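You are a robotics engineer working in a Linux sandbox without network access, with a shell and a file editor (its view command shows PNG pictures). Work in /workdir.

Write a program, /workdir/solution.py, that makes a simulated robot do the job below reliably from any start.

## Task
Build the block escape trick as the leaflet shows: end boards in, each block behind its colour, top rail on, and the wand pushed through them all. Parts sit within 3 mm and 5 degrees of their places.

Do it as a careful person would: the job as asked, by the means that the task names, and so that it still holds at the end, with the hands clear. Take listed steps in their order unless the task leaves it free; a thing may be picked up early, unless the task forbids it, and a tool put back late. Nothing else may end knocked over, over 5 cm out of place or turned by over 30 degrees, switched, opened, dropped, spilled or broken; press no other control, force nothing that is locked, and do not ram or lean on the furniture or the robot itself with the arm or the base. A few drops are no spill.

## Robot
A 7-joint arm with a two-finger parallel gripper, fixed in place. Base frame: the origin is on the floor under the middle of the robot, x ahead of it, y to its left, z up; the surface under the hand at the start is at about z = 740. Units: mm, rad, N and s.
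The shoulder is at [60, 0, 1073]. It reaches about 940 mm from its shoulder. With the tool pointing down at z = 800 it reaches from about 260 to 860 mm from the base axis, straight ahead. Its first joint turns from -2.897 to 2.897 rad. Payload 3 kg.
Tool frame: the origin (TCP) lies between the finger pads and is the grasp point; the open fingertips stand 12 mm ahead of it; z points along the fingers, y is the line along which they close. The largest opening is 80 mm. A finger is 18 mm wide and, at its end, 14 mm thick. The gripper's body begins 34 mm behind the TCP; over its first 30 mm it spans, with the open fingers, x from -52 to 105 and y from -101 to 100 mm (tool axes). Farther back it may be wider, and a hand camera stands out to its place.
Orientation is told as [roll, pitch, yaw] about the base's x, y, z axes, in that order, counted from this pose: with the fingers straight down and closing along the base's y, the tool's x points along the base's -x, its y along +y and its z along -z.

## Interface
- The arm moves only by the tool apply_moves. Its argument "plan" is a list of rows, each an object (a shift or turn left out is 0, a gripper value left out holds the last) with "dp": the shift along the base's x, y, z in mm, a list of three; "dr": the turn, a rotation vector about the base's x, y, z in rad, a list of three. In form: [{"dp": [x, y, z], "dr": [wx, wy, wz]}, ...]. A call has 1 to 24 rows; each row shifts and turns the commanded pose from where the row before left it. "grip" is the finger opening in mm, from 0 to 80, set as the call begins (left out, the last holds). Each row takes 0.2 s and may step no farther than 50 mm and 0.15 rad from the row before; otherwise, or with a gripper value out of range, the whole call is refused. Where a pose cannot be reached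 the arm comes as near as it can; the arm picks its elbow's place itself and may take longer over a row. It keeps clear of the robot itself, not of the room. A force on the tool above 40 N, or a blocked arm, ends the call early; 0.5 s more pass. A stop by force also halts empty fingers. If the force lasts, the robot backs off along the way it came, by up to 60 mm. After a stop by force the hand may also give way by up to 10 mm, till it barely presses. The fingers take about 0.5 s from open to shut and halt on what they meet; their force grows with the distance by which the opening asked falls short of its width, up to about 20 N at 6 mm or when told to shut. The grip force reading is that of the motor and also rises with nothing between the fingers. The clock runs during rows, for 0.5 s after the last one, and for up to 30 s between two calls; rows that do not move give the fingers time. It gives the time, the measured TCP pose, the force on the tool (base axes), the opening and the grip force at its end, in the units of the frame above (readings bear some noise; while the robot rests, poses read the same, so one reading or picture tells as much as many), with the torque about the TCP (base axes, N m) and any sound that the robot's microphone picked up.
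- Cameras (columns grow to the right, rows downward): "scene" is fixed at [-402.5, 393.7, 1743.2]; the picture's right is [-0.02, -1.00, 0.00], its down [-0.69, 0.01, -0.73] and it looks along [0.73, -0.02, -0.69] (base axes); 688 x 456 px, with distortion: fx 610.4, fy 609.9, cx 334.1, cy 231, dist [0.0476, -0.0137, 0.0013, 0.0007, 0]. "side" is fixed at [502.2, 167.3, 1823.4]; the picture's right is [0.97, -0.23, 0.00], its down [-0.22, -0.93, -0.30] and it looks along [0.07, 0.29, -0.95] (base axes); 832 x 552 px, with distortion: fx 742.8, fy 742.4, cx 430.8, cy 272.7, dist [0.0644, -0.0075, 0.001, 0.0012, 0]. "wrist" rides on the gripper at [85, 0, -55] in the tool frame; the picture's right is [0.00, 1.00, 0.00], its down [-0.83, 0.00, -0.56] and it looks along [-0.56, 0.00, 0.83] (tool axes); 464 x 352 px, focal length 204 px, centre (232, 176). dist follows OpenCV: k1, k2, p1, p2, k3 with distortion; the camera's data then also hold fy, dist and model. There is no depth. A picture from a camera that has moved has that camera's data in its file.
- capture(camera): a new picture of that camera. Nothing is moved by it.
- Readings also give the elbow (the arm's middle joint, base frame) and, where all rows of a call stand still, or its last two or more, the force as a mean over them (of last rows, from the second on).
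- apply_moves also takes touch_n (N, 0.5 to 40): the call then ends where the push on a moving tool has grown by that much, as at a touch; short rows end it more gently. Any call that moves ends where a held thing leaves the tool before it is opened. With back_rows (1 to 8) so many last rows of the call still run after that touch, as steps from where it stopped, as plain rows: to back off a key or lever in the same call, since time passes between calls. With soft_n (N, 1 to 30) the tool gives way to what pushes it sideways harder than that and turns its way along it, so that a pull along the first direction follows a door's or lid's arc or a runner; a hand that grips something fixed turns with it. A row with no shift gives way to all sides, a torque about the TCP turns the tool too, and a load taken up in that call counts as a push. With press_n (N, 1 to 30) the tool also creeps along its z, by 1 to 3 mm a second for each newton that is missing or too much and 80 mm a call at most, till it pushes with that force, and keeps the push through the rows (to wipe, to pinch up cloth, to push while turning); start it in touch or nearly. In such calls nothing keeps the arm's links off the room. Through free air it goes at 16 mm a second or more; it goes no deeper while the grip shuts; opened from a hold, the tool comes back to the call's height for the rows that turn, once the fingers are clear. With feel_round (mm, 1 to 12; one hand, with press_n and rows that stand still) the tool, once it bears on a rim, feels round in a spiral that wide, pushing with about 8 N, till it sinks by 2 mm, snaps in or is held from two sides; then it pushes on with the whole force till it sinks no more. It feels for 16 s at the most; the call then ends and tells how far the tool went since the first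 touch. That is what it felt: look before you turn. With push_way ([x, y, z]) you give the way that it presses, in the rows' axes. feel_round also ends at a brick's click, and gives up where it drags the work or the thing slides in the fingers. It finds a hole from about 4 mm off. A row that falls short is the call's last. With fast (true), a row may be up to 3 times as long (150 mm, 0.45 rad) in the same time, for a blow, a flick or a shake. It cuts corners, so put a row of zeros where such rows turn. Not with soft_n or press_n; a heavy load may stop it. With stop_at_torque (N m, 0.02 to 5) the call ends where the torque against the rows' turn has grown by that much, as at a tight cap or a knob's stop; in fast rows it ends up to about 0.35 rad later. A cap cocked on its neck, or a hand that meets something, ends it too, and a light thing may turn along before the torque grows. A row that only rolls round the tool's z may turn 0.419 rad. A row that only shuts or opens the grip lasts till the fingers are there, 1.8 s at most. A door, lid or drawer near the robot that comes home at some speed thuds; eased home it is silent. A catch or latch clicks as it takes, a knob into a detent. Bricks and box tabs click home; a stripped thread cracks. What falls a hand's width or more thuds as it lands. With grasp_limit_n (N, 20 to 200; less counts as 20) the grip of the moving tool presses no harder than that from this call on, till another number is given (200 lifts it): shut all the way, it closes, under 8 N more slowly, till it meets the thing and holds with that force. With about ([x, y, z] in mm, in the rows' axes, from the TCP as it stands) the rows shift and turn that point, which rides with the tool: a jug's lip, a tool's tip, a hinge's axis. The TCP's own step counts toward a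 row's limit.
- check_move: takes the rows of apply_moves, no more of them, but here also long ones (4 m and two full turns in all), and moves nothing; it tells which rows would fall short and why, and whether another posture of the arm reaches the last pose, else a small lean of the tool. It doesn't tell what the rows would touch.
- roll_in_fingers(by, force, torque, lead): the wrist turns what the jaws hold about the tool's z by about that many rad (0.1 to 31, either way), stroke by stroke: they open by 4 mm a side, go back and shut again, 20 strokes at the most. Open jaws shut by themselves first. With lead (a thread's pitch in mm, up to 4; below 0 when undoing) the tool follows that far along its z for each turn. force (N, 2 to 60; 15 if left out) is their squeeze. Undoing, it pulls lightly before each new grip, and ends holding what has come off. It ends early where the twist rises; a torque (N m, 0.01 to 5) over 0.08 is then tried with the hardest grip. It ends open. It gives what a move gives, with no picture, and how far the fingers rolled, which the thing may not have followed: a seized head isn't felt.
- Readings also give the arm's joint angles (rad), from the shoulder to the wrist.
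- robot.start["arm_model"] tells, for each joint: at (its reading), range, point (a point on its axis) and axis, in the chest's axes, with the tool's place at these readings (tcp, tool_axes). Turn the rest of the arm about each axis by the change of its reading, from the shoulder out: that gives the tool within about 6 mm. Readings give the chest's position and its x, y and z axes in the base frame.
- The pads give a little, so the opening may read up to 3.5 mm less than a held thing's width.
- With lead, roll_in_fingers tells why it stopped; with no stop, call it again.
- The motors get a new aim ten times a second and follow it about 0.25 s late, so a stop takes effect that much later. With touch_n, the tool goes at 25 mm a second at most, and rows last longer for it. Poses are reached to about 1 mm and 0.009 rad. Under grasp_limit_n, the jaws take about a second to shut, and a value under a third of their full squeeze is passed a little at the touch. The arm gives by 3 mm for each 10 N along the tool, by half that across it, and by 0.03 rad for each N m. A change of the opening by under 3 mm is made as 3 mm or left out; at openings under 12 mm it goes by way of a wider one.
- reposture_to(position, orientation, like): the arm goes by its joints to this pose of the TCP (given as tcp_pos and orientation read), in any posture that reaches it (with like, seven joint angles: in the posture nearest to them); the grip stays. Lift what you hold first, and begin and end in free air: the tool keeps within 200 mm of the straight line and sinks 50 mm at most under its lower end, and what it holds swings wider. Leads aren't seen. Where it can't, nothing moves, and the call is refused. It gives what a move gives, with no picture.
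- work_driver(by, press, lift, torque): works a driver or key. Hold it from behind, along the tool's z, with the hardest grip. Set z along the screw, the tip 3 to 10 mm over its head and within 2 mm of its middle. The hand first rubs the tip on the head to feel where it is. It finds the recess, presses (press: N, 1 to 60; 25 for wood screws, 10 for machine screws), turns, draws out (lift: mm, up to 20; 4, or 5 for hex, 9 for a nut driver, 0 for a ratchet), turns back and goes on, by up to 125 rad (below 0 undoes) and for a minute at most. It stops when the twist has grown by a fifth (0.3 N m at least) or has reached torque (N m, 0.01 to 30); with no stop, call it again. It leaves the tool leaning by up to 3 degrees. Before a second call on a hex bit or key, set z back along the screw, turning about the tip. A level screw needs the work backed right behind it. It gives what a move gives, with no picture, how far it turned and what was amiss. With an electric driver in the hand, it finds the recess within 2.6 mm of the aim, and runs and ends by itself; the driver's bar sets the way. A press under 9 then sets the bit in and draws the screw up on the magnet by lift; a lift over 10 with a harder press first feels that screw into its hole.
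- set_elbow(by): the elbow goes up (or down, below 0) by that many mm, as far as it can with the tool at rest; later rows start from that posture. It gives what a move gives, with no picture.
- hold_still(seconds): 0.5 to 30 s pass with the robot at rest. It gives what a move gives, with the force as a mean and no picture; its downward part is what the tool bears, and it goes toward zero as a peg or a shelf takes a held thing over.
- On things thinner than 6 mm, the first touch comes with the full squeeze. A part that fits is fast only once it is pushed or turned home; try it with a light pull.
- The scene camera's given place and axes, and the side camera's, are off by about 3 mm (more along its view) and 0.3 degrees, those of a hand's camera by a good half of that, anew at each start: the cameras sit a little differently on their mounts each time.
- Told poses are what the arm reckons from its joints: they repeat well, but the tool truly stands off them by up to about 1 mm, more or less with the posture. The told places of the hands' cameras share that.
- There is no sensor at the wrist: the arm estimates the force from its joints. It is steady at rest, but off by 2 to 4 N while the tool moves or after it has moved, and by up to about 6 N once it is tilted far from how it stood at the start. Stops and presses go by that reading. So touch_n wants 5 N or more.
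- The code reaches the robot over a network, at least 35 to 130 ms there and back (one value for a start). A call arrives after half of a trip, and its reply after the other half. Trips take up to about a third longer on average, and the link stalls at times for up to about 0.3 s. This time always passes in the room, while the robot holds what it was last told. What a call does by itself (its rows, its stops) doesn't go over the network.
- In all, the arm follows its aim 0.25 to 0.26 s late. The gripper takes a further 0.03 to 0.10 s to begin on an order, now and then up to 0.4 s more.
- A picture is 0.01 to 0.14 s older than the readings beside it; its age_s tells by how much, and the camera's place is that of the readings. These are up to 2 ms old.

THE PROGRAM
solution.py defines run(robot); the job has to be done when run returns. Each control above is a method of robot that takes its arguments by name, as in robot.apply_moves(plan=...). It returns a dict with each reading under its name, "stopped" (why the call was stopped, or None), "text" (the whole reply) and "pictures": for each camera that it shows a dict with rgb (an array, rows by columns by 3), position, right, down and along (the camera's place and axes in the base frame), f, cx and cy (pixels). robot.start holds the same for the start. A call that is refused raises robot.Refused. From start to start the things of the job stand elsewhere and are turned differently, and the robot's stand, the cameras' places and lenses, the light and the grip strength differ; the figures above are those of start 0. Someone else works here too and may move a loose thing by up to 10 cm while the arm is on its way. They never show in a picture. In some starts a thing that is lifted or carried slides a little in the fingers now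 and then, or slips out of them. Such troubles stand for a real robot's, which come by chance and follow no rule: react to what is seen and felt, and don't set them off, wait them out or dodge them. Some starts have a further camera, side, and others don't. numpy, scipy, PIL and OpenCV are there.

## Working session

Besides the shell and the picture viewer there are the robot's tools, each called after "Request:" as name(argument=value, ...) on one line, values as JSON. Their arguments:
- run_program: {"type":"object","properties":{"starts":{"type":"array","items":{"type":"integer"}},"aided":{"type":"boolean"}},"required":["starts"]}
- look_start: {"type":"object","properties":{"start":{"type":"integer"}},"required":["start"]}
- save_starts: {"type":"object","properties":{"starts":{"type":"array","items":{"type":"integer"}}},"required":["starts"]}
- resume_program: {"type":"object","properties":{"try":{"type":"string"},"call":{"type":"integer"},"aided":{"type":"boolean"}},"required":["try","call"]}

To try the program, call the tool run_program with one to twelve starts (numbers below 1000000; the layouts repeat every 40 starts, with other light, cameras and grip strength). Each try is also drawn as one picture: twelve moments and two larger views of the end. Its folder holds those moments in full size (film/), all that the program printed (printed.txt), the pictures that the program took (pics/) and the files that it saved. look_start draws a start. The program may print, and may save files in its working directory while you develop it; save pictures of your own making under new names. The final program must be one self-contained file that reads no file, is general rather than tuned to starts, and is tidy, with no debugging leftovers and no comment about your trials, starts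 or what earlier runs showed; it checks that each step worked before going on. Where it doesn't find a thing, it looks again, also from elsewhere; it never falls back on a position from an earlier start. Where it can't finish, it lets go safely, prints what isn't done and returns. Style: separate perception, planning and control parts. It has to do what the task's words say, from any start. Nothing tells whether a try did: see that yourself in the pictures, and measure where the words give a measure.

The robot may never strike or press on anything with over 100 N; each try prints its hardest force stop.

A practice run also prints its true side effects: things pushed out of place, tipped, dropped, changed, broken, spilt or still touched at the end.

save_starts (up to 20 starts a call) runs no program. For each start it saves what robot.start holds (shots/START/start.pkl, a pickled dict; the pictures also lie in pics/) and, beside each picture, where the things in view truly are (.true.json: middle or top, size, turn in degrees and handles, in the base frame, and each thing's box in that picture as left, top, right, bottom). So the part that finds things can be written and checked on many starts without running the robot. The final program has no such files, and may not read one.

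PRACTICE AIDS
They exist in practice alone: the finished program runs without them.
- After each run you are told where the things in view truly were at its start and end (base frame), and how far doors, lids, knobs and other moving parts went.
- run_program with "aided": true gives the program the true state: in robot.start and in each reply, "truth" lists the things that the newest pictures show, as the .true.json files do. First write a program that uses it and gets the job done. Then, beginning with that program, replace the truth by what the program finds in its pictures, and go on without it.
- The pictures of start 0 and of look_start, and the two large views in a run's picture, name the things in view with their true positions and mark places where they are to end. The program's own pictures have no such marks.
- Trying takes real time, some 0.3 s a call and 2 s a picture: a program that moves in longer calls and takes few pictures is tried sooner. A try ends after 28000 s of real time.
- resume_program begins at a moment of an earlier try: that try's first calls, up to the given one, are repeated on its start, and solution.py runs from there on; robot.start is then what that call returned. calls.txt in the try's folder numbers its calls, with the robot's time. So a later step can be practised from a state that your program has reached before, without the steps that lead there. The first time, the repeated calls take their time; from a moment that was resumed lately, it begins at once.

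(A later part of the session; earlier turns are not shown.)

```bash
cd /workdir && sed -n 420,540p src/40_control.py && sed -n 120,200p dev/hook.py
```

```text
        """Sets the load in its place or, where that cannot be done with this grasp, on a spare place."""
        thing = self.load.thing
        chosen = self.present(thing.places) if direct and self.load.misses < 4 else None
        if chosen is None:
            spare = self.planner.spare_place(thing, self.load.grasp[None], 0)
            chosen = spare and self.present([spare[0]])
        if chosen is None:
            self.put_back()
            raise Setback(f'there is nowhere to set the {thing.name} down')
        place = chosen[0]
        self.insert(*chosen)
        self.let_go(place.pose)
        if place.anchor:
            self.confirm(thing, place)
        else:
            Ground().settle(thing.shape, thing.pose[None])

    def drag(self, part, tool, way):
        """Draws a part along with the shut fingers pressed lightly on its top."""
        self.travel(moved(tool, STANDOFF * Z))
        self.arm.grip(0)
        depth = part.shape.solids.at(part.pose).corners()[:, 2].max() - part.pose[2, 3]
        part.lose(part.pose[:3, 3] + way)
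        self.move([moved(tool, 15 * Z)], step=15.0)
        if not self.arm.feel(moved(tool, -(depth + 2) * Z), step=GENTLY):
            self.arm.press([moved(self.arm.aim, way)])
        self.move([moved(self.arm.aim, STANDOFF * Z)], step=20.0)

    def push_wand(self):
        """Takes the wand by its free end and pushes it farther in."""
        scene, wand = self.scene, self.scene.wand
        chosen = self.approach(wand, self.planner.stroke)
        if chosen is None:
            wand.lose(wand.pose[:3, 3])
            raise Setback('there is no way to take hold of the wand')
        grasp, gap, way = chosen
        self.seize(wand, grasp, gap)
        level = scene.levelled_wand() @ grasp['pose']
        self.arm.feel(level)
        self.arm.feel(moved(level, way), step=GENTLY)
        self.let_go(wand.pose)
        wand.pose = scene.in_holes(scene.wand_offset())

    # ---------------------------------------------------------------- the steps of the job

    def is_done(self, part):
        return part.seat is not None and (part is not self.scene.wand or abs(self.scene.wand_offset()) < WAND_SLACK)

    def make_room(self, thing):
        """Sets aside a part that is in the thing's way or, where none can be gripped, draws one aside."""
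        other = self.planner.hindrance(thing, self.arm.aim)
        if other and self.fetch(other, direct=False):
            return self.deliver(direct=False)
        chosen = self.planner.drag(thing, self.arm.aim)
        if chosen is None:
            thing.lose(thing.pose[:3, 3])
            raise Setback(f'there is no way to take hold of the {thing.name}')
        return self.drag(*chosen)

    def carry_on(self, thing):
        """Takes a part one move nearer to its place."""
        if self.load or self.fetch(thing, direct=True):
            self.deliver(direct=self.load.thing is thing)
        else:
            self.make_room(thing)

    def install(self, thing):
        for _ in range(12):
            self.find_lost_parts()
            if self.is_done(thing):
                return
            if thing.seat:
                self.push_wand()
            else:
                self.carry_on(thing)
        raise Trouble(f'the {thing.name} could not be brought to its place')

    def assemble(self, steps, inspected):
        """Does the steps in their order, till a look from the sides shows the inspected parts in their places."""
        for _ in range(4):
            for step in steps:
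                while waiting := [part for part in step if not self.is_done(part)]:
                    easy = (p for p in waiting if p.pose is not None and self.planner.grasp(p, self.arm.aim, indirect=False))
                    self.persist(self.install, next(easy, waiting[0]) if len(waiting) > 1 else waiting[0], tries=16)
            self.persist(self.inspect, inspected)
            if all(map(self.is_done, inspected)):
                return
        raise Trouble('the parts do not stay in their places')

    def build(self):
        scene = self.scene
        self.persist(self.survey)
        self.persist(self.calibrate)
        self.persist(self.find_parts)
        steps = assign_places(scene)
        self.assemble(steps[:-2], scene.parts[:-2])
        self.assemble(steps, scene.parts[-2:])

    def give_up(self):
        """Sets down what the hand holds, where it came from or else right below, and lifts the hand clear."""
        with contextlib.suppress(Trouble):
            self.persist(lambda: self.load and self.put_back(), tries=2)
        with contextlib.suppress(Setback):
            if self.load:
                self.arm.feel(moved(self.arm.aim, (TABLE + 12 - self.arm.aim[2, 3]) * Z))
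                self.let_go(self.load.thing.pose)
            self.recover()


def run(robot):
    builder = Builder(robot)
    try:
        builder.build()
    except Trouble as trouble:
        builder.give_up()
        missing = [part.name for part in builder.scene.parts if not builder.is_done(part)]
        print(f'Not finished: {trouble}. Not in place: {", ".join(missing) or "none that is known"}.')
def run(robot):
    t0 = time.process_time()
    try:
        _run(Proxy(robot))
        verdict(robot)
    except BaseException:
        say('CRASH', traceback.format_exc())
        raise
    finally:
        say('cpu', round(time.process_time() - t0))
        pickle.dump(LOG, open('log.pkl', 'wb'))
        open('hook.txt', 'w').write('\n'.join(LINES) + '\n')
wrap_method(Arm, 'press', lambda a, r, c, poses, **k: say('   EASE', k, (a.pose - c)[:3, 3], str(STATE['reply']['stopped'])[18:70]), lambda a, poses, **k: a.pose)
wrap_method(Arm, 'rebase', lambda a, r, c: c is not a.aim and say('   REBASE', rel(c, a.aim)), lambda a: a.aim)


def verdict(robot):
    T = robot.capture(camera='scene').get('truth') or []
    T += [t for t in STATE['truth'] if not any(t['name'] == u['name'] and np.linalg.norm(np.subtract(t['centre'], u['centre'])) < 5 for u in T)]
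    P = [t for t in T if t['name'] == 'weighted plinth']
    if not P:
        return
    P = upright(*P[0]['centre'], P[0]['yaw'] * DEG)
    goal = {c + ' block': (x, 0, 26) for c, x in zip(['green', 'red', 'yellow', 'purple', 'orange', 'blue'], POCKET_X)}
    goal.update({'top rail': (0, 0, 52), 'black wand': (0, 0, 25), 'end board': (117.5, 0, 31)})
    out = []
    for t in T:
        if t['name'] in goal:
            p = carry(inverse(P), t['centre'])
            d = p - np.array(goal[t['name']]) * ((np.sign(p[0]), 1, 1) if 'board' in t['name'] else 1)
            a = abs(wrap(t['yaw'] * DEG - yaw_of(P), np.pi)) / DEG
            out.append((np.linalg.norm(d), a, t['name'], d))
    w = [o for o in out if 'wand' in o[2]]
    say('VERDICT n', len(out), 'worst %.1f %s' % max((o[0], o[2]) for o in out), 'yaw %.0f' % max(o[1] for o in out), 'wand', w and w[0][3])



def after_shove(sc, r, c, before, after):
    event('shove', sc.plinth)
    say('   STAGE', 'SHOVED' if r else 'stayed', off_truth(sc.plinth), STATE['reply']['force'])


wrap_method(Scene, 'is_shoved', after_shove)
```

```bash
cd /workdir && cat src/30_planning.py
```

```text
# ======================================================================================
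# Planning
# ======================================================================================

SHOULDER = np.array([60.0, 0.0])
COLUMN = (Boxes.rod(TABLE, 930, 82) + Boxes.rod(930, 1250, 135)).at(shift(*SHOULDER) @ turn(-Y * QUARTER))
ROOM = COLUMN + Boxes.spanning((-1500, 1500, -1500, 1500, TABLE - 100, TABLE), (-400, 60, -100, 100, TABLE, 1250))
STANDOFF, LIFT, RELEASE = 70.0, 45.0, 9.0
CRUISE, SURVEY_CLEAR = TABLE + 125, TABLE + 335
MOST_LEAN = 57 * DEG
HANDY = 530.0  # the distance from the shoulder at which the hand is freest


def polar(poses):
    """Poses of the tool as radius, azimuth, height, yaw against the azimuth, pitch and roll."""
    out = poses[..., :2, 3] - SHOULDER
    azimuth = np.arctan2(out[..., 1], out[..., 0])
    axes = poses @ TOOL_DOWN
    twist = wrap(np.arctan2(axes[..., 1, 0], axes[..., 0, 0]) - azimuth - 45 * DEG) + 45 * DEG
    pitch, roll = -np.arcsin(np.clip(axes[..., 2, 0], -1, 1)), np.arctan2(axes[..., 2, 1], axes[..., 2, 2])
    return np.stack([np.linalg.norm(out, axis=-1), azimuth, poses[..., 2, 3], twist, pitch, roll], -1)


def from_polar(rows):
    return np.array([tool_pose([*(SHOULDER + radius * np.array([np.cos(azimuth), np.sin(azimuth)])), z],
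                               azimuth + twist, pitch, roll) for radius, azimuth, z, twist, pitch, roll in rows])


def lean(tools):
    return np.arccos(np.clip(-tools[..., 2, 2], -1, 1))


def effort(starts, goals):
    """A small cost of going from poses to others, by which a plan that is under way is kept."""
    change = np.abs(polar(goals) - polar(starts))
    return 0.1 * change[..., 3] + 0.5 * (change @ (1, 600, 1, 100, 100, 100) > 25)


def outward(point):
    """The azimuth of a point as seen from the shoulder."""
    return np.arctan2(*(point[:2] - SHOULDER)[::-1])


def heading_of(picture):
    """The azimuth of the place on the table that a fixed camera looks at."""
    eye, along = np.array(picture['position']), np.array(picture['along'])
    return np.arctan2(*(eye + along * (TABLE - eye[2]) / along[2])[1::-1])


def survey_sweeps(heading):
    """Poses from which the camera looks straight down from high up: a first sweep, and two for a second look."""
    def pose(azimuth, radius):
        azimuth = heading + azimuth * DEG
        tool = tool_pose((0, 0, 0), azimuth + QUARTER, CAMERA_TILT)
        return moved(tool, (radius * np.cos(azimuth), radius * np.sin(azimuth), 1170) - (tool @ CAMERA_MOUNT)[:3, 3])

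    return [[pose(azimuth, radius) for azimuth in azimuths]
            for radius, azimuths in ((650, (-32, -5, 22, 48)), (560, (62, 35, 8, -19)), (690, (-50, -20, 10, 40)))]


class Reach:
    """The arm's kinematics, with its elbow up."""

    def __init__(self, model, chest, home):
        self.points, self.axes = carry(chest, model['point']), unit(np.array(model['axis']) @ chest[:3, :3].T)
        self.home, self.at = home, np.array(model['at'])
        self.low, self.high = np.array(model['range']).T
        self.low[3], self.high[3], self.low[5] = 0.72, 3.0, 0.1

    def forward(self, angles):
        poses = np.tile(np.eye(4), (len(angles), 1, 1))
        axes, points = [], []
        for axis, point, change in zip(self.axes, self.points, (angles - self.at).T):
            axes.append(poses[:, :3, :3] @ axis)
            points.append(poses[:, :3, :3] @ point + poses[:, :3, 3])
            link = np.tile(np.eye(4), (len(angles), 1, 1))
            link[:, :3, :3] = Rotation.from_rotvec(np.outer(change, axis)).as_matrix()
            link[:, :3, 3] = point - link[:, :3, :3] @ point
            poses = poses @ link
        poses = poses @ self.home
        return poses, np.concatenate([np.cross(axes, poses[:, :3, 3] - points) / 300, axes], 2).transpose(1, 2, 0)

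    def margin(self, goals):
        """How far the joints stay from their limits at these poses; below 0 where one is out of reach."""
        change = polar(goals) - polar(self.home)
        angles = np.tile([self.at[0], 0.3, 0, 1.9, 0, 0.9, self.at[6]], (len(goals), 1))
        angles[:, 0] += change[:, 1]
        angles[:, 6] -= change[:, 3]
        left = np.arange(len(goals))
        for _ in range(14):
            poses, jacobian = self.forward(angles[left])
            jacobian[:, :, 2] = 0
            turns = Rotation.from_matrix(goals[left, :3, :3] @ poses[:, :3, :3].transpose(0, 2, 1)).as_rotvec()
            miss = np.hstack([(goals[left] - poses)[:, :3, 3] / 300, turns])
            across = jacobian.transpose(0, 2, 1)
            step = (across @ np.linalg.solve(jacobian @ across + 1e-3 * np.eye(6), miss[..., None]))[..., 0]
            angles[left] += step / np.maximum(1, 2 * np.abs(step).max(1, keepdims=True))
            angles[:, 3] = np.maximum(angles[:, 3], 0.6)
            left = left[np.linalg.norm(miss, axis=1) >= 0.005]
            if not len(left):
                break
        margin = np.minimum(angles - self.low, self.high - angles).min(1)
        margin[left] = -1.0
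        return margin


GRASP = np.dtype([('pose', 'f8', (4, 4)), ('width', 'f8'), ('cost', 'f8')])


def both_ways(*amounts):
    return sorted({way * amount for amount in amounts for way in (-1, 1)})


def pinches(axis, width, point, depths, cost=0.0, pitches=(0, 10, 20, 35, 45)):
    """Poses of the tool in a part's frame that close along an axis; depths tell how far the TCP stays back."""
    square = np.roll(axis, 1)
    angles = sorted({(quarter + pitch) % 360 for quarter in (0, 90, 180, 270) for pitch in both_ways(*pitches)})
    found = []
    for angle, way, (depth, extra) in itertools.product(angles, (-1, 1), depths.items()):
        ahead = turn(axis * angle * DEG)[:3, :3] @ square
        found.append((frame(np.cross(way * axis, ahead), way * axis, ahead, point) @ shift(z=-depth), width, cost + extra))
    return np.array(found, GRASP)


def rolled(grasps, roll):
    """The grasps, turned about the part's length by so many degrees."""
    grasps = grasps.copy()
    grasps['pose'] = turn(X * roll * DEG) @ grasps['pose']
    return grasps


def clear_of(shape, grasps):
    grasps = np.concatenate(grasps)
    return grasps[HAND_BODY.clearance(grasps['pose'], shape.solids) > 5]


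def block_grasps(shape):
    depths = {6: 0.0, 9: 0.6, 3: 0.6}
    return clear_of(shape, [pinches(axis, CUBE, 0 * X, depths, cost) for axis, cost in ((X, 1.5), (Y, 0), (Z, 0))])


def board_grasps():
    return clear_of(BOARD, [pinches(X, 12, 7 * Z, {2: 0.0, 6: 0.5}), pinches(Y, 44, 3 * Z, {3: 1.0, 8: 1.3, 13: 2.0})])


def rail_grasps():
    """The rail is best held near its middle, with the camera over a mortise; a grasp across its edges adds reach."""
    groups = []
    for x, roll in itertools.product(both_ways(0, 30, 50, 64, 108, 120), both_ways(0, 4, 8, 11, 13, 15)):
        depths = {4: 0.0, 6.5: 0.5} if not roll else {5: 0.0, 8: 0.8}
        group = pinches(Y, 38 + 0.15 * abs(roll), x * X, depths, 0.4 * abs(roll) + 2 * bool(roll), (0, 10, 20, 30))
        towards = x * np.sign(group['pose'][:, 0, 0])
        group['cost'] += (abs(x) / 66) ** 3 + 1.5 * (towards < 45)
        groups.append(rolled(group[np.abs(group['pose'][:, 2, 2]) > 0.75], roll))
    return clear_of(RAIL, groups)


def wand_grasps(offsets, rolls, depths):
    groups = [pinches(Y, 12, x * X, depths, pitches=(0, 10, 15, 20, 30)) for x in both_ways(*offsets)]
    return clear_of(WAND, [rolled(group[group['pose'][:, 2, 2] < -0.8], roll) for group in groups for roll in rolls])


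def threading_grasps():
    """The wand is best held near its middle, and so that the camera sees its far end."""
    grasps = wand_grasps((5, 30, 60, 110), both_ways(0, 10, 20, 30), {4: 0.0, 7.5: 1.0})
    ends = [carry(inverse(pose), -np.sign(pose[0, 0]) * WAND_END * X) for pose in grasps['pose']]
    hidden = [PALM.grown(margin).hide(np.array(ends), CAMERA_MOUNT[:3, 3]) for margin in (1, 4)]
    grasps['cost'] += (grasps['pose'][:, 0, 3] / 80) ** 2 + 2.5 * hidden[0] + hidden[1]
    return grasps


GRASPS = {BOARD: board_grasps(), RAIL: rail_grasps(), WAND: threading_grasps(),
          **{shape: block_grasps(shape) for shape in BLOCKS.values()}}
PUSHING_GRASPS = wand_grasps((30, 60, 90, 115, 130, 139, 143, 146), both_ways(0, 5, 10, 20), {1: 0.0, 4: 0.2, 7.5: 0.8})


class Load:
    """A thing in the hand, the grasp that holds it, and the pose of the tool that took it up."""

    def __init__(self, thing, grasp):
        self.thing, self.grasp = thing, grasp.copy()
        self.origin, self.misses = thing.pose @ grasp['pose'], 0

    def allow_for(self, error):
        """Takes in that part of the tool's error in grasping which the closing fingers do not take out."""
        move, spin = difference(np.eye(4), error)
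        self.grasp['pose'] = self.grasp['pose'] @ shift(move[0], 0, move[2]) @ turn(Y * spin[1])

    def catch(self, tool, width):
        """Takes in that the thing has sunk by about the length of the pads, and is now held at that width."""
        self.grasp['pose'], self.grasp['width'] = inverse(moved(self.pose(tool), -20 * Z)) @ tool, width

    def pose(self, tool):
        return tool @ inverse(self.grasp['pose'])

    def solids(self):
        return self.thing.shape.solids.at(self.pose(np.eye(4)))


def body(gap, load):
    """The hand and what it holds, in the tool frame."""
    hand = HAND_BODY + fingers(gap)
    return hand + load.solids() if load else hand


class Place:
    """Where a part is to be let go: a pose in the frame of an anchor, or of the base without one.

    The part comes in straight from hover mm back, and is between the walls that take it for the last entry mm.
    It may stop short by the leeway.
    """

    def __init__(self, anchor, local, hover, entry, leeway=2.2, back=Z, cost=0.0):
        self.anchor, self.local, self.local_back = anchor, local, back
        self.hover, self.entry, self.leeway, self.cost, self.misses = hover, entry, leeway, cost, 0

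    @property
    def pose(self):
        return self.anchor.pose @ self.local if self.anchor else self.local

    @property
    def back(self):
        return self.anchor.pose[:3, :3] @ self.local_back if self.anchor else self.local_back


def assign_places(scene):
    """Gives each part its places on the plinth, and returns the parts in the leaflet's steps."""
    plinth = scene.plinth
    slots = [Place(plinth, shift(way * SLOT_X, 0, BOARD_Z), hover=45, entry=12) for way in (-1, 1)]
    for board in scene.boards:
        board.places = slots
    for x, colour in zip(POCKET_X, scene.dots):
        scene.blocks[colour].places = [Place(plinth, shift(x, 0, BLOCK_Z), hover=48, entry=5)]
    scene.rail.places = [Place(plinth, shift(z=RAIL_Z), hover=28, entry=13.5)]
    scene.wand.places = [Place(plinth, shift(way * out, 0, BLOCK_Z), hover=SLOT_X + 28 + WAND_END - out,
                               entry=SLOT_X + 6 + WAND_END - out, leeway=30, back=way * X, cost=out / 40 - 0.5 * way)
                         for way in (-1, 1) for out in (93, 123, 153, 183)]
    blocks = list(scene.blocks.values())
    return [scene.boards, blocks[:3], blocks[3:], [scene.rail], [scene.wand]]


class Planner:
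    def __init__(self, scene, reach):
        self.scene, self.reach = scene, reach
        self.failed = []

    def obstacles(self, *without):
        """The room and the things in it; those that are only roughly known are taken as larger."""
        rough = (self.scene.basket, self.scene.leaflet)
        bulky = sum((t.shape.solids.at(t.pose).grown(5) for t in rough if t.pose is not None), ROOM)
        return bulky + self.scene.solids(*rough, *without)

    def failures(self, poses):
        """How often the hand has failed to get to each of these poses."""
        return sum((np.abs((poses - pose) * (60, 60, 60, 1)).max((-1, -2)) < 8 for pose in self.failed), np.zeros(poses.shape[:-2]))

    def strain(self, stops, widths, wider, obstacles):
        """How awkward each row of tool poses is, with the fingers wider by each of some amounts; infinite if it cannot be."""
        base = 2.5 * lean(stops[:, 0]) + 3 * lean(stops[:, 0]) ** 2 + 2.0 * self.failures(stops).max(1)
        cost = np.tile(base, (len(wider), 1))

        def charge(rows, chosen, measure, least, ample, price):
            chosen = chosen & np.isfinite(rows).any(0)
            if chosen.any():
                room = measure(stops[chosen].reshape(-1, 4, 4)).reshape(-1, stops.shape[1]).min(1)
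                lack = np.maximum(ample - room, 0) / (ample - least)
                rows[:, chosen] += np.where(room < least, np.inf, price * (lack + 2 * lack ** 4))

        for (k, extra), width in itertools.product(enumerate(wider), np.unique(widths)):
            charge(cost[k:k + 1], widths == width, lambda poses: fingers(width, extra).clearance(poses, obstacles, 4.0), 0, 4, 1.2)
        charge(cost, True, lambda poses: HAND_BODY.clearance(poses, obstacles, 10.0), 1, 10, 1.2)
        charge(cost, True, self.reach.margin, 0, 0.15, 0.6)
        return cost

    def picking(self, thing, pose, grasps):
        """The cost of each grasp on a thing that lies at a pose, and the best opening for it."""
        tools, wider = pose @ grasps['pose'], np.array([14, 9, 6])
        stops = np.stack([tools @ shift(z=-back) for back in (0, 25, STANDOFF)] + [moved(tools, LIFT * Z)], 1)
        costs = self.strain(stops, grasps['width'], wider, self.obstacles(thing)) + 0.1 * (14 - wider[:, None])
        return costs.min(0) + grasps['cost'], grasps['width'] + wider[costs.argmin(0)]

    def is_free(self, thing, place):
        scene, solids = self.scene, thing.shape.solids
        return (all(part.seat is not place for part in scene.seated())
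                and solids.clearance(place.pose, scene.solids(thing, *scene.seated(), *scene.furniture))[0] > 0
                and solids.clearance(moved(place.pose, place.back * place.hover), self.obstacles(thing))[0] > 3)

    def placing(self, thing, places, grasps, grace=0.0):
        """For each grasp: the least cost of letting the thing go at one of the places, which, and the tool's pose."""
        obstacles, symmetries = self.obstacles(thing).grown(-grace), np.array(thing.shape.symmetries)
        best, which, goals = np.full(len(grasps), np.inf), np.zeros(len(grasps), int), np.zeros((len(grasps), 4, 4))
        for index, place in enumerate(places):
            tools = place.pose @ symmetries[:, None] @ grasps['pose']
            way, grasp = np.nonzero(lean(tools) < (33 * DEG if thing.shape is WAND else MOST_LEAN))
            if not len(way) or not self.is_free(thing, place):
                continue
            tools = tools[way, grasp]
            hovers = moved(tools, place.back * place.hover)
            stops = np.stack([tools, (tools + hovers) / 2, hovers, moved(hovers, LIFT * Z), tools @ shift(z=-STANDOFF)], 1)
            blind = tools[:, :3, 0] @ place.back < -0.85
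            cost = (self.strain(stops, grasps['width'][grasp], [RELEASE], obstacles)[0] + place.cost + 3.0 * blind
                    + effort(thing.pose @ grasps['pose'][grasp], hovers))
            for k in np.nonzero(np.isfinite(cost))[0]:
                if cost[k] < best[grasp[k]]:
                    best[grasp[k]], which[grasp[k]], goals[grasp[k]] = cost[k], index, tools[k]
        return best, which, goals

    def good_grasps(self, thing, pose, grasps, hand, most=240):
        """Those of the grasps that can be made on the thing at a pose, the easiest first, with costs and openings."""
        grasps = grasps[lean(pose @ grasps['pose']) < MOST_LEAN]
        cost, gaps = self.picking(thing, pose, grasps)
        cost += effort(hand, pose @ grasps['pose'] @ shift(z=-STANDOFF))
        order = np.argsort(cost)[:min(np.isfinite(cost).sum(), most)]
        return grasps[order], cost[order], gaps[order]

    def grasp(self, thing, hand, direct=True, indirect=True):
        """The grasp and the opening by which to take a part to its place or, failing that, to a spare place."""
        grasps, cost, gaps = self.good_grasps(thing, thing.pose, GRASPS[thing.shape], hand)
        if direct and len(grasps):
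            total = cost + self.placing(thing, thing.places, grasps)[0]
            if np.isfinite(total.min()):
                return grasps[total.argmin()], gaps[total.argmin()]
        spare = self.spare_place(thing, grasps, cost) if indirect and len(grasps) else None
        return spare and (grasps[spare[1]], gaps[spare[1]])

    @contextlib.contextmanager
    def supposing(self, changes):
        """Lets some parts be at other poses, or at none, for a while."""
        before = {part: part.pose for part in changes}
        for part, pose in changes.items():
            part.pose = pose
        yield
        for part, pose in before.items():
            part.pose = pose

    def around(self, thing, reach):
        """The loose parts within that distance of the thing or of its places, the nearest first."""
        solids = sum((thing.shape.solids.at(spot.pose) for spot in [thing, *thing.places]), Boxes())
        gaps = {part: part.shape.solids.clearance(part.pose, solids, reach)[0] for part in self.scene.loose()}
        return sorted((part for part in gaps if gaps[part] < reach), key=gaps.get)

    def hindrance(self, thing, hand):
        """A loose part that can be moved and that, alone or together with others, keeps the thing from its place."""
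        def frees(group):
            with self.supposing(dict.fromkeys(group)):
                return self.grasp(thing, hand)

        parts = [part for part in self.around(thing, 110.0) if part is not thing]
        parts = [part for part in parts if self.grasp(part, hand, direct=False)] if frees(parts) else []
        groups = [[part] for part in parts] + [parts[:count] for count in range(2, len(parts) + 1)]
        return next((group[-1] for group in groups if frees(group)), None)

    def drags(self, part, hand):
        """Ways to draw a low part along with the shut fingers on its top, as (cost, part, pose of the tool, shift)."""
        solids, others, found = part.shape.solids, self.obstacles(part), []
        heights = solids.at(part.pose).corners()[:, 2]
        top = np.append(part.pose[:2, 3], heights.max())
        tools = np.array([tool_pose(top, yaw * DEG, pitch * DEG) @ shift(9 * np.sign(pitch), 0, -12)
                          for yaw in range(0, 360, 10) for pitch in both_ways(0, 15, 35)])
        for angle, length in itertools.product(yaw_of(part.pose) + np.arange(16) * np.pi / 8, (20, 35)):
            way = length * np.array([np.cos(angle), np.sin(angle), 0])
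            room = solids.clearance([moved(part.pose, share * way + 3 * Z) for share in (0.3, 0.6, 1)], others, 3.0)
            if room.min() > -1 and np.ptp(heights) < 1.4 * CUBE:
                stops = np.stack([moved(tools, step + rise * Z) for step in (0 * way, way) for rise in (0, STANDOFF)], 1)
                cost = self.strain(stops, np.zeros(len(tools)), [0], others)[0] + effort(hand, tools)
                remote = abs(np.linalg.norm((top + way)[:2] - SHOULDER) - HANDY) / 40
                found.append((cost.min() + remote - 0.3 * room[-1] - length / 20, part, tools[cost.argmin()], way))
        return [drag for drag in found if np.isfinite(drag[0])]

    def drag(self, thing, hand):
        """A way to draw the thing, or a part next to it, aside; if possible so that the thing can then be gripped."""
        rated = [drag for part in self.around(thing, 30.0) for drag in self.drags(part, hand)]
        drags = [drag[1:] for drag in sorted(rated, key=lambda drag: drag[0])]
        for part, tool, way in drags:
            with self.supposing({part: moved(part.pose, way)}):
                if len(self.good_grasps(thing, thing.pose, GRASPS[thing.shape], hand)[0]):
                    return part, tool, way
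        return min(drags, key=lambda drag: drag[0] is not thing, default=None)

    def spare_poses(self, thing):
        """Ways to set a thing down on bare table, those that are near and have room first."""
        shape, places = thing.shape, workplace(45)
        places = places[(np.abs(np.linalg.norm(places - SHOULDER, axis=1) - HANDY) < 150) & (self.scene.outside(places) < 0)]
        poses = resting_poses(shape, places[self.scene.bare_table(places, 50)], shape.radius / 4, shape.rests)
        ends = poses[:, None, :2, 3] + shape.solids.corners()[[0, 7]] @ poses[:, :2, :3].transpose(0, 2, 1)
        poses = poses[self.scene.bare_table(ends.reshape(-1, 2), 25).reshape(-1, 2).all(1)]
        room = shape.solids.clearance(poses, self.scene.solids(thing), 60.0)
        cost = np.linalg.norm(poses[:, :2, 3] - thing.pose[:2, 3], axis=1) - 6 * room
        return poses[[k for k in np.argsort(cost) if room[k] > 25]]

    def spare_place(self, thing, grasps, costs):
        """A place on the table from which the part can go on to its own, or else be set upright first."""
        poses, onward = self.spare_poses(thing)[:150], GRASPS[thing.shape]
        direct = self.placing(thing, thing.places, onward)[0]
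        if not np.isfinite(direct).any():
            return None
        standing = [Place(None, pose, hover=LIFT, entry=0) for pose in poses[poses[:, 2, 2] > 0.9][:16]]
        return (self.stopover(thing, poses, grasps, costs, direct)
                or self.stopover(thing, poses, grasps, costs, self.placing(thing, standing, onward)[0]))

    def stopover(self, thing, poses, grasps, costs, onward_costs):
        """The best place, near one of the poses, for changing a grasp for an onward one, and which grasp that is."""
        onward, found = GRASPS[thing.shape].copy(), []
        onward['cost'] += onward_costs
        onward = onward[np.argsort(onward['cost'])[:np.isfinite(onward['cost']).sum()]]
        for pose in poses:
            usable = onward[lean(pose @ onward['pose']) < MOST_LEAN][:60]
            later = self.picking(thing, pose, usable)[0].min(initial=np.inf)
            if np.isfinite(later):
                places = [Place(None, moved(pose, rise * Z), hover=LIFT, entry=0, leeway=8, cost=rise) for rise in (0, 5, 12)]
                cost, which, _ = self.placing(thing, places, grasps)
                best = (costs + cost).argmin()
                found += [((costs + cost)[best] + later, places[which[best]], best)] if np.isfinite(cost[best]) else []
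            if len(found) == 8:
                break
        return min(found, key=lambda f: f[0])[1:] if found else None

    def place(self, load, places):
        """At which of the places to let go of the load, and the tool's pose there; at need the fingers may graze."""
        for grace in (0.0, 1.0):
            cost, which, goals = self.placing(load.thing, places, load.grasp[None], grace)
            if np.isfinite(cost[0]):
                return places[which[0]], goals[0]
        return None

    def stroke(self, wand, hand):
        """For the wand that is part way in: a grasp on its free end, the opening, and the shift to push it by."""
        way_home = -self.scene.wand_offset() * self.scene.plinth.pose[:3, 0]
        grasps, cost, gaps = self.good_grasps(wand, wand.pose, PUSHING_GRASPS, hand, most=700)
        options = []
        for share in np.linspace(1, 0.2, 5) if len(grasps) else ():
            tools = moved(self.scene.levelled_wand() @ grasps['pose'], share * way_home)
            stops = np.stack([tools, moved(tools, -share * way_home / 2), tools @ shift(z=-STANDOFF)], 1)
            total = cost + self.strain(stops, grasps['width'], [RELEASE], self.obstacles(wand))[0]
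            total += np.sqrt(1 - share) * (8 + 30 / np.linalg.norm(share * way_home))
            options += [(total.min(), total.argmin(), share)] if np.isfinite(total.min()) else []
        if not options:
            return None
        _, best, share = min(options)
        return grasps[best], gaps[best], share * way_home

    def viewpoint(self, target, distance, yaw, slant, load):
        """A pose from which the camera sees the target well, about from that distance, side and slant."""
        options = np.array(list(itertools.product(np.arange(-170, 181, 10) * DEG, (-22, -10, 0, 12, 25), (1, 1.3, 1.7, 2.3))))
        towards = unit(np.array([-np.sin(25 * DEG), 0.5 if load else 0.0, np.cos(25 * DEG)]))
        tools = np.array([tool_pose(target, yaw + side, pitch * DEG)
                          @ shift(*(-CAMERA_MOUNT[:3, 3] - towards * distance * scale)) for side, pitch, scale in options])
        cost = np.abs(options[:, 0]) + 2 * np.abs((25 - options[:, 1]) * DEG - slant) + 2 * options[:, 2]
        cost += 2 * self.failures(tools)
        obstacles = self.obstacles(load and load.thing)
        tall = self.scene.solids(*self.scene.parts, self.scene.plinth, self.scene.block_tray, self.scene.wand_tray)
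        cost += 3 * tall.hide((tools @ CAMERA_MOUNT)[:, :3, 3], np.asarray(target, float))
        fine = (body(MAX_GAP, load).clearance(tools, obstacles) > 20) & (self.reach.margin(tools) > 0.08)
        fine &= (tools[:, 2, 3] > CRUISE - 25) & (self.scene.outside(tools[:, :2, 3]) < 50)
        return tools[fine][cost[fine].argmin()] if fine.any() else None

    def path(self, start, goal, gap, load):
        """Poses that lead from one to another, over and round the things between, or None."""
        a, b = polar(start), polar(goal)
        routes = [[a, b]] if apart(start, goal)[0] < 60 or min(a[2], b[2]) > CRUISE else []
        for rise, radii, steep in itertools.product((-30, 0, 40, 90, 160), ((0, 999), (400, 640), (400, 500)), (0, 70)):
            top = max(a[2], b[2], CRUISE + rise) + max(rise, 0) / 2
            out, back = ([end, [*end[:2], min(end[2] + steep, top), *end[3:]], [np.clip(end[0], *radii), end[1], top, *end[3:]]]
                         for end in (a, b))
            routes.append(out + back[::-1])
        obstacles, hand = self.obstacles(load and load.thing), body(gap, load)
        least = min(6, hand.clearance([start, goal], obstacles).min() - 1)
        rated = []
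        for route in routes:
            rows = [a]
            for p, q in zip(np.array(route), np.array(route[1:])):
                run = np.linalg.norm((q - p)[:3] * (1, max(p[0], q[0]), 1))
                spin = np.linalg.norm([(q - p)[1] + (q - p)[3], *(q - p)[4:]])
                rows += list(np.linspace(p, q, int(np.ceil(max(run / 36, spin / 0.13))) + 1)[1:])
            poses = from_polar(rows + [b] * (len(rows) == 1))
            room = hand.clearance(poses, obstacles, 28.0)
            if room.min() > least:
                low = np.maximum(CRUISE - poses[:, 2, 3], 0) / 30
                rated.append((len(poses) + low.sum() + 6 * (((28 - room) / 14) ** 2).sum(), poses))
        for _, poses in sorted(rated, key=lambda r: r[0]):
            if len(poses) < 3 or self.reach.margin(poses[1:-1]).min() > -0.02:
                return poses[1:]
        return None
```

```bash
cd /workdir && cat src/25_scene.py
```

```text
SEATED = 2.5, 4 * DEG


class Sighting:
    """How much the views speak for a shape at a pose: in all (gain), and for each sample in sight (quality)."""

    def __init__(self, shape, pose, views, blockers, match=0.0):
        (self.gain,), (self.sight,) = rate(shape, pose[None], views, 0.5, blockers=blockers)
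        self.pose, self.match, self.quality = pose, match, self.gain / max(self.sight, 15)
        self.merit = self.quality + self.match

    @staticmethod
    def of(shape, fit, views, blockers):
        """That of a fit or, if the views clearly bear it out better, that of one of its lookalikes."""
        match = fit.match if fit.seen > 15 else 0.0
        sightings = [Sighting(shape, fit.pose @ other, views, blockers, match) for other in shape.lookalikes]
        return max(sightings, key=lambda one: one.gain - 0.2 * one.sight + 2.0 * (one is sightings[0]))

    def beats(self, other, share, lead):
        return self.gain > other.gain + share * abs(other.gain) + lead


def workplace(step):
    """Places on a grid over all that lies ahead of the robot."""
    places = disc(np.zeros(2), 1050, step)
    return places[(np.linalg.norm(places, axis=1) > 400) & (np.abs(np.arctan2(*places.T[::-1]) - 0.5) < 1.5)]


class Thing:
    def __init__(self, name, shape):
        self.name, self.shape = name, shape
        self.pose = self.seat = self.whereabouts = None
        self.views, self.places = [], []

    def lose(self, whereabouts):
        self.pose, self.seat, self.views, self.whereabouts = None, None, [], whereabouts[:2].copy()


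class Scene:
    """What is known of the things on the table, and of the camera."""

    def __init__(self):
        self.plinth = Thing('plinth', PLINTH)
        self.block_tray, self.wand_tray = Thing('block tray', BLOCK_TRAY), Thing('wand tray', WAND_TRAY)
        self.basket, self.leaflet = Thing('basket', BASKET), Thing('leaflet', LEAFLET)
        self.boards = [Thing('end board', BOARD) for _ in range(2)]
        self.blocks = {colour: Thing(colour + ' block', shape) for colour, shape in BLOCKS.items()}
        self.rail, self.wand = Thing('top rail', RAIL), Thing('wand', WAND)
        self.furniture = [self.plinth, self.block_tray, self.wand_tray, self.basket, self.leaflet]
        self.parts = [*self.blocks.values(), *self.boards, self.rail, self.wand]
        self.mount, self.cast = np.eye(4), 1.0
        self.overview, self.dots = [], []

    def solids(self, *without):
        things = [t for t in self.furniture + self.parts if t.pose is not None and t not in without]
        return sum((t.shape.solids.at(t.pose) for t in things), Boxes())

    def blockers(self, *things):
        return self.solids(*things, self.block_tray, self.wand_tray).grown(-0.3)

    def outside(self, places):
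        """How far places lie outside the space between the robot and the large things, where there may be walls."""
        known = np.concatenate([self.solids(*self.parts).corners()[:, :2], disc(np.zeros(2), 450, 50)])
        borders = ConvexHull(known).equations
        return (places @ borders[:, :2].T + borders[:, 2]).max(1)

    def seated(self):
        return [part for part in self.parts if part.seat is not None]

    def vacant(self, part):
        """Those of a part's places that no other part is in."""
        return [place for place in part.places if all(other.seat is not place for other in self.parts if other is not part)]

    def loose(self, *without):
        return [part for part in self.parts if part.seat is None and part.pose is not None and part not in without]

    def take_overview(self, views):
        self.overview, self.cast = views, colour_cast(views)
        for view in views:
            view.cast = self.cast

    def calibrate(self, views):
        """Finds how the camera truly sits on the hand, from views of the plinth from several sides."""
        pose = self.plinth.pose
        for group, blur, give in ((views + self.overview, 5, 2.5), (views, 2, 1.0)):
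            level = upright(*pose[:2, 3], TABLE + PLINTH_TOP, yaw_of(pose))
            fit = Fit(PLINTH, level, group, slack((10, 10, 0.1), (0.05, 0.05, 3)), blur=blur,
                      mount=slack([give] * 3, [0.08 * give] * 3))
            pose = Sighting.of(PLINTH, fit, group, Boxes()).pose
        if fit.match > 0.4:
            self.mount = inverse(views[0].told) @ views[0].pose
            self.plinth.pose, self.plinth.views = pose, views
        for view in self.overview:
            view.pose = view.told @ self.mount
        return fit.match > 0.4

    def read_dots(self, views):
        """Notes the colours of the plinth's dots, from one end to the other; tells whether each is plain to see."""
        dots = carry(self.plinth.pose, [(x, DOT_Y, PLINTH_TOP) for x in POCKET_X])
        seen = sum(np.array([pick(view.evidence(colour, 1), view.project(dots), cv2.BORDER_CONSTANT) for colour in BLOCKS])
                   for view in views)
        shares = seen[..., 0] / np.maximum(seen[..., 1], 1)
        order = max(itertools.permutations(range(6)), key=lambda rows: shares[rows, range(6)].sum())
        if shares[order, range(6)].min() < 0.2:
            return False
        self.dots = [list(BLOCKS)[row] for row in order]
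        self.plinth.shape = plinth_shape(self.dots)
        return True

    def polish(self, thing, pose, views, blockers):
        """Fits a thing that is near this pose. A part may be askew; print on other things may mislead the fit."""
        shape = thing.shape
        level = Sighting.of(shape, Fit(shape, pose, views, RESTING, blockers, blur=2.5), views, blockers)
        if thing in self.parts:
            other = Sighting.of(shape, Fit(shape, level.pose, views, ASKEW, blockers, blur=4), views, blockers)
        else:
            other = Sighting(shape, pose, views, blockers, level.match)
        return other if other.beats(level, 0.12, 3) else level

    def adopt(self, thing, poses, views, expected=False):
        """Takes the best of these poses for the thing's, if the views bear it out; a pose in its place counts for more."""
        blockers = self.blockers(thing)
        sightings = [self.polish(thing, pose, views, blockers) for pose in poses]
        best = max(sightings, key=lambda one: one.gain * (1.5 if self.seat_of(thing, one.pose) else 1.0))
        tests = best.quality > thing.shape.least, best.merit > (0.66 if thing in self.parts else 0.5)
        if not (any(tests) if expected else all(tests)):
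            return False
        sunk = TABLE - thing.shape.solids.at(best.pose).corners()[:, 2].min() if thing in self.parts else 0
        thing.pose, thing.views = moved(best.pose, max(sunk, 0) * Z), list(views)
        return True

    def locate(self, thing, views, centre=None, radius=140, leaning=False):
        """Searches the views for a thing, round a centre or everywhere, and in its places on the plinth."""
        if thing is self.plinth and self.seated():
            return self.locate_assembly(views, centre, radius)
        shape = thing.shape
        places = workplace(shape.step) if centre is None else disc(centre, radius, shape.step)
        poses = resting_poses(shape, places, 1.4 * shape.step, shape.rests)
        if thing is self.leaflet:
            poses = poses[(unit(poses[:, :2, 3]) * poses[:, :2, 1]).sum(1) > 0.5]
        if thing not in self.parts:
            return self.adopt(thing, search(shape, poses, shape.step, views)[:3], views)
        ground = Ground(self.solids(thing, *self.loose()))
        groups = [search(shape, ground.settle(shape, poses), shape.step, views, ground)]
        if leaning:
            step = 1.4 * shape.step
            poses = ground.prop(shape, resting_poses(shape, disc(centre, radius, step), 1.4 * step, shape.leans))
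            groups.append(search(shape, poses, step, views, freedoms=(SLIDING, TIPPING)))
        found = [pose for group in groups for pose in group[shape.solids.clearance(group, self.solids(thing)) > -7][:4]]
        seats = [place.pose for place in self.vacant(thing)]
        if seats:
            seats = map(self.in_holes, range(-264, 265, 6)) if thing is self.wand else seats
            blockers = self.blockers(thing)
            found.append(max(seats, key=lambda seat: Sighting(shape, seat, views, blockers).gain))
        return bool(found) and self.adopt(thing, found, views)

    def nearby(self, shape, pose, views, blockers, step=3.0):
        """The best pose within a few steps of this one."""
        changes = steps_of(shape, SLIDING * [[1], [1], [0.7]], step * np.array([0, -1, 1, -2, 2, -3, 3]))
        return search(shape, spun(pose[None], changes)[0], step, views, blockers=blockers)[0]

    def track(self, thing, views):
        """Finds a thing again in new views; tells whether it still is about where it was, as far as they show."""
        if thing is self.wand and thing.seat and abs(self.wand_offset()) < 40:
            return self.track_in_holes(views)
        before, earlier, blockers = thing.pose, thing.views[-2:], self.blockers(thing)
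        if not self.adopt(thing, [before, self.nearby(thing.shape, before, views, blockers)], views, expected=True):
            return Sighting(thing.shape, before, views, blockers).sight < 20
        if earlier and np.linalg.norm(thing.pose[:3, 3] - before[:3, 3]) < 3:
            self.adopt(thing, [thing.pose], earlier + views, expected=True)
        return True

    def track_in_holes(self, views):
        """Finds how far the wand is in, where little more than its tips may show; tells whether it may be there."""
        blockers, offset = self.blockers(self.wand), self.wand_offset()
        stiffness = slack((2, 0.7, 0.7), (0.01, 0.2, 0.2), self.plinth.pose[:3, :3])

        def fitted_near(middle):
            fits = (Fit(WAND, self.in_holes(middle + step), views, stiffness, blockers) for step in (0, -2, 2, -4, 4))
            return max((Sighting.of(WAND, fit, views, blockers) for fit in fits), key=lambda sighting: sighting.merit)

        likeliest = max(offset + np.arange(-100, 101, 2), key=lambda at: Sighting(WAND, self.in_holes(at), views, blockers).gain)
        firm, slid = fitted_near(offset), fitted_near(likeliest)
        best = slid if slid.quality > WAND.least and slid.beats(firm, 0.1, 3) else firm
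        if best.quality > 0.15:
            self.wand.pose = best.pose
        return best.sight < 45 or best.quality > 0.1

    def in_sight(self, thing, view):
        corners = thing.shape.solids.at(thing.pose).corners()
        depths = carry(inverse(view.pose), corners)[:, 2]
        ahead = (depths > 0) & (depths < 280 + 2 * thing.shape.radius)
        hidden = (self.blockers(thing) + view.hand).hide(corners + 2 * Z, view.eye)
        return np.mean(ahead & view.frames(view.project(corners)) & ~hidden) > 0.6

    def refresh(self, things, views):
        """Looks near by for those of the things that the views do not show where they are believed to be."""
        for thing in things:
            showing = [view for view in views if thing.pose is not None and self.in_sight(thing, view)]
            if not showing:
                continue
            shape, earlier, blockers = thing.shape, thing.views, self.blockers(thing)
            old = Sighting(shape, thing.pose, showing, blockers)
            if old.quality < 0.8 * shape.least and self.locate(thing, views, old.pose[:3, 3], 115):
                if Sighting(shape, thing.pose, views, blockers).gain < 1.5 * max(old.gain, 0) + 12:
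                    thing.pose, thing.views = old.pose, earlier

    def assembly(self):
        """The plinth and the parts that are seated in it, as one shape."""
        members = [(thing.shape, inverse(self.plinth.pose) @ thing.pose) for thing in [self.plinth] + self.seated()]
        return joined(members, PLINTH.step, least=0.18)

    def over_assembly(self, whole, pose):
        """What may hide the assembly at a pose: other things, and its own members."""
        return self.blockers(self.plinth, *self.seated()) + whole.solids.at(pose).grown(-ROUNDING)

    def sight_assembly(self, whole, pose, views):
        return Sighting(whole, pose, views, self.over_assembly(whole, pose))

    def locate_assembly(self, views, centre, radius):
        whole, blockers = self.assembly(), self.blockers(self.plinth, *self.seated())
        poses = resting_poses(whole, disc(centre, radius, whole.step), 1.4 * whole.step, whole.rests)
        fits = (Fit(whole, pose, views, RESTING, blockers) for pose in [self.plinth.pose, *search(whole, poses, whole.step, views)[:2]])
        best = max((self.sight_assembly(whole, fit.pose, views) for fit in fits), key=lambda sighting: sighting.gain)
        if best.quality < whole.least or best.gain < 50:
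            return False
        self.move_plinth(best.pose)
        return True

    def track_plinth(self, views):
        """Fits the plinth anew, for it may be nudged and the arm errs in each posture; tells whether it may be there."""
        whole, pose = self.assembly(), self.plinth.pose
        fit = Fit(PLINTH, pose, views, slack((1, 1, 0.7), (0.1, 0.1, 0.15)), self.blockers(self.plinth))
        best = self.sight_assembly(whole, fit.pose if fit.match > 0.45 and apart(fit.pose, pose)[0] < 2.5 else pose, views)
        if best.sight > 120 and best.quality < 0.45:
            near = self.nearby(whole, pose, views, self.over_assembly(whole, pose), step=2.5)
            fit = Fit(whole, near, views, slack((2, 2, 0.7), (0.1, 0.1, 0.5)), self.blockers(self.plinth, *self.seated()))
            nudged = self.sight_assembly(whole, fit.pose, views)
            best = nudged if nudged.quality > 0.27 and nudged.beats(best, 0.25, 20) else best
        self.move_plinth(best.pose)
        return best.sight < 120 or best.quality > 0.12

    def is_shoved(self, before, after):
        """Whether the end board ahead of the wand went along with the camera from one view to the next."""
        pose = min((board.pose for board in self.boards), key=lambda pose: np.linalg.norm(pose[:3, 3] - before.eye))
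        points = carry(pose, spots([0], range(-27, 28), range(-20, 30))['point'])

        def mismatch(share):
            way = share * (after.eye - before.eye)
            return min(before.mismatch(points, after, points + way + aside * pose[:3, 1]) for aside in range(-5, 6))

        return min(mismatch(0.8), mismatch(0.95)) < 0.5 * min(mismatch(0), 1)

    def move_plinth(self, pose):
        for part in self.seated():
            part.pose, part.views = pose @ inverse(self.plinth.pose) @ part.pose, []
        self.plinth.pose = pose

    def in_holes(self, offset):
        """The pose of the wand as it lies in the holes, so far off the middle; an end that stands far out droops."""
        mouth = np.sign(offset) * (SLOT_X + 6)
        droop = np.sign(offset) * np.interp(abs(offset), (123, 135, 158, 178), (0, 1, 1, 4)) * DEG
        return self.plinth.pose @ shift(mouth, 0, WAND_Z) @ turn(Y * droop) @ shift(offset - mouth)

    def levelled_wand(self):
        return WAND.nearest(self.in_holes(0) @ shift(self.wand_offset()), self.wand.pose)

    def wand_offset(self):
        return (inverse(self.plinth.pose) @ self.wand.pose)[0, 3]

    def seat_of(self, part, pose):
        """The place that a part is in at this pose, if any; the wand has its place once its tip is in a hole."""
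        if part is self.wand and part.places:
            axis = carry(inverse(self.in_holes(0)) @ pose, np.outer(np.linspace(-WAND_END, WAND_END, 50), X))
            inmost = axis[np.abs(axis[:, 0]).argmin()]
            inside = abs(inmost[0]) < SLOT_X and np.hypot(*inmost[1:]) < 7 and abs(unit(axis[-1] - axis[0])[0]) > 0.98
            return part.places[0] if inside else None
        return next((p for p in self.vacant(part) if np.less(part.shape.distance(pose, p.pose), SEATED).all()), None)

    def track_held(self, thing, view):
        """Finds how a thing sits between the fingers, where it may have slid or swung."""
        shape, axes, blockers = thing.shape, view.tool[:3, :3], self.blockers(thing)
        swings = np.arange(-0.55, 0.56, 3.5 / shape.radius)
        changes = np.array([(x, 0, z, 0, swing, 0) for x, z in disc(np.zeros(2), 20, 4) for swing in swings])
        starts = view.tool @ spun(np.eye(4)[None], changes)[0] @ inverse(view.tool) @ thing.pose
        far = search(shape, starts, 4.0, [view], freedoms=[np.kron(np.eye(2), axes.T)[[2, 0, 4]]], blockers=blockers)

        def fitted(start, shifts, turns, blur):
            return Sighting.of(shape, Fit(shape, start, [view], slack(shifts, turns, axes), blockers, blur), [view], blockers)

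        options = [(0.0, fitted(thing.pose, (1, 0.4, 0.7), (0.5, 0.7, 0.3), 2)), (0.07, fitted(thing.pose, (3, 0.5, 3), (1, 3, 0.5), 4))]
        options += [(0.17, fitted(start, (3, 0.5, 3), (5, 4, 0.5), 3)) for start in far[:3]]
        _, best = max(options, key=lambda option: option[1].merit - option[0])
        if best.merit < 0.5:
            return False
        thing.pose = best.pose
        return True

    def bare_table(self, places, radius):
        """Which of the places have bare table all round them in the overview."""
        points = np.insert(places[:, None] + disc(np.zeros(2), radius, radius / 2), 2, TABLE, axis=2)
        seen = sum(pick(view.evidence('oak', 3), view.project(points), cv2.BORDER_CONSTANT) for view in self.overview)
        return (seen[..., 0] > 0.4 * np.maximum(seen[..., 1], 0.5)).all(1)
```

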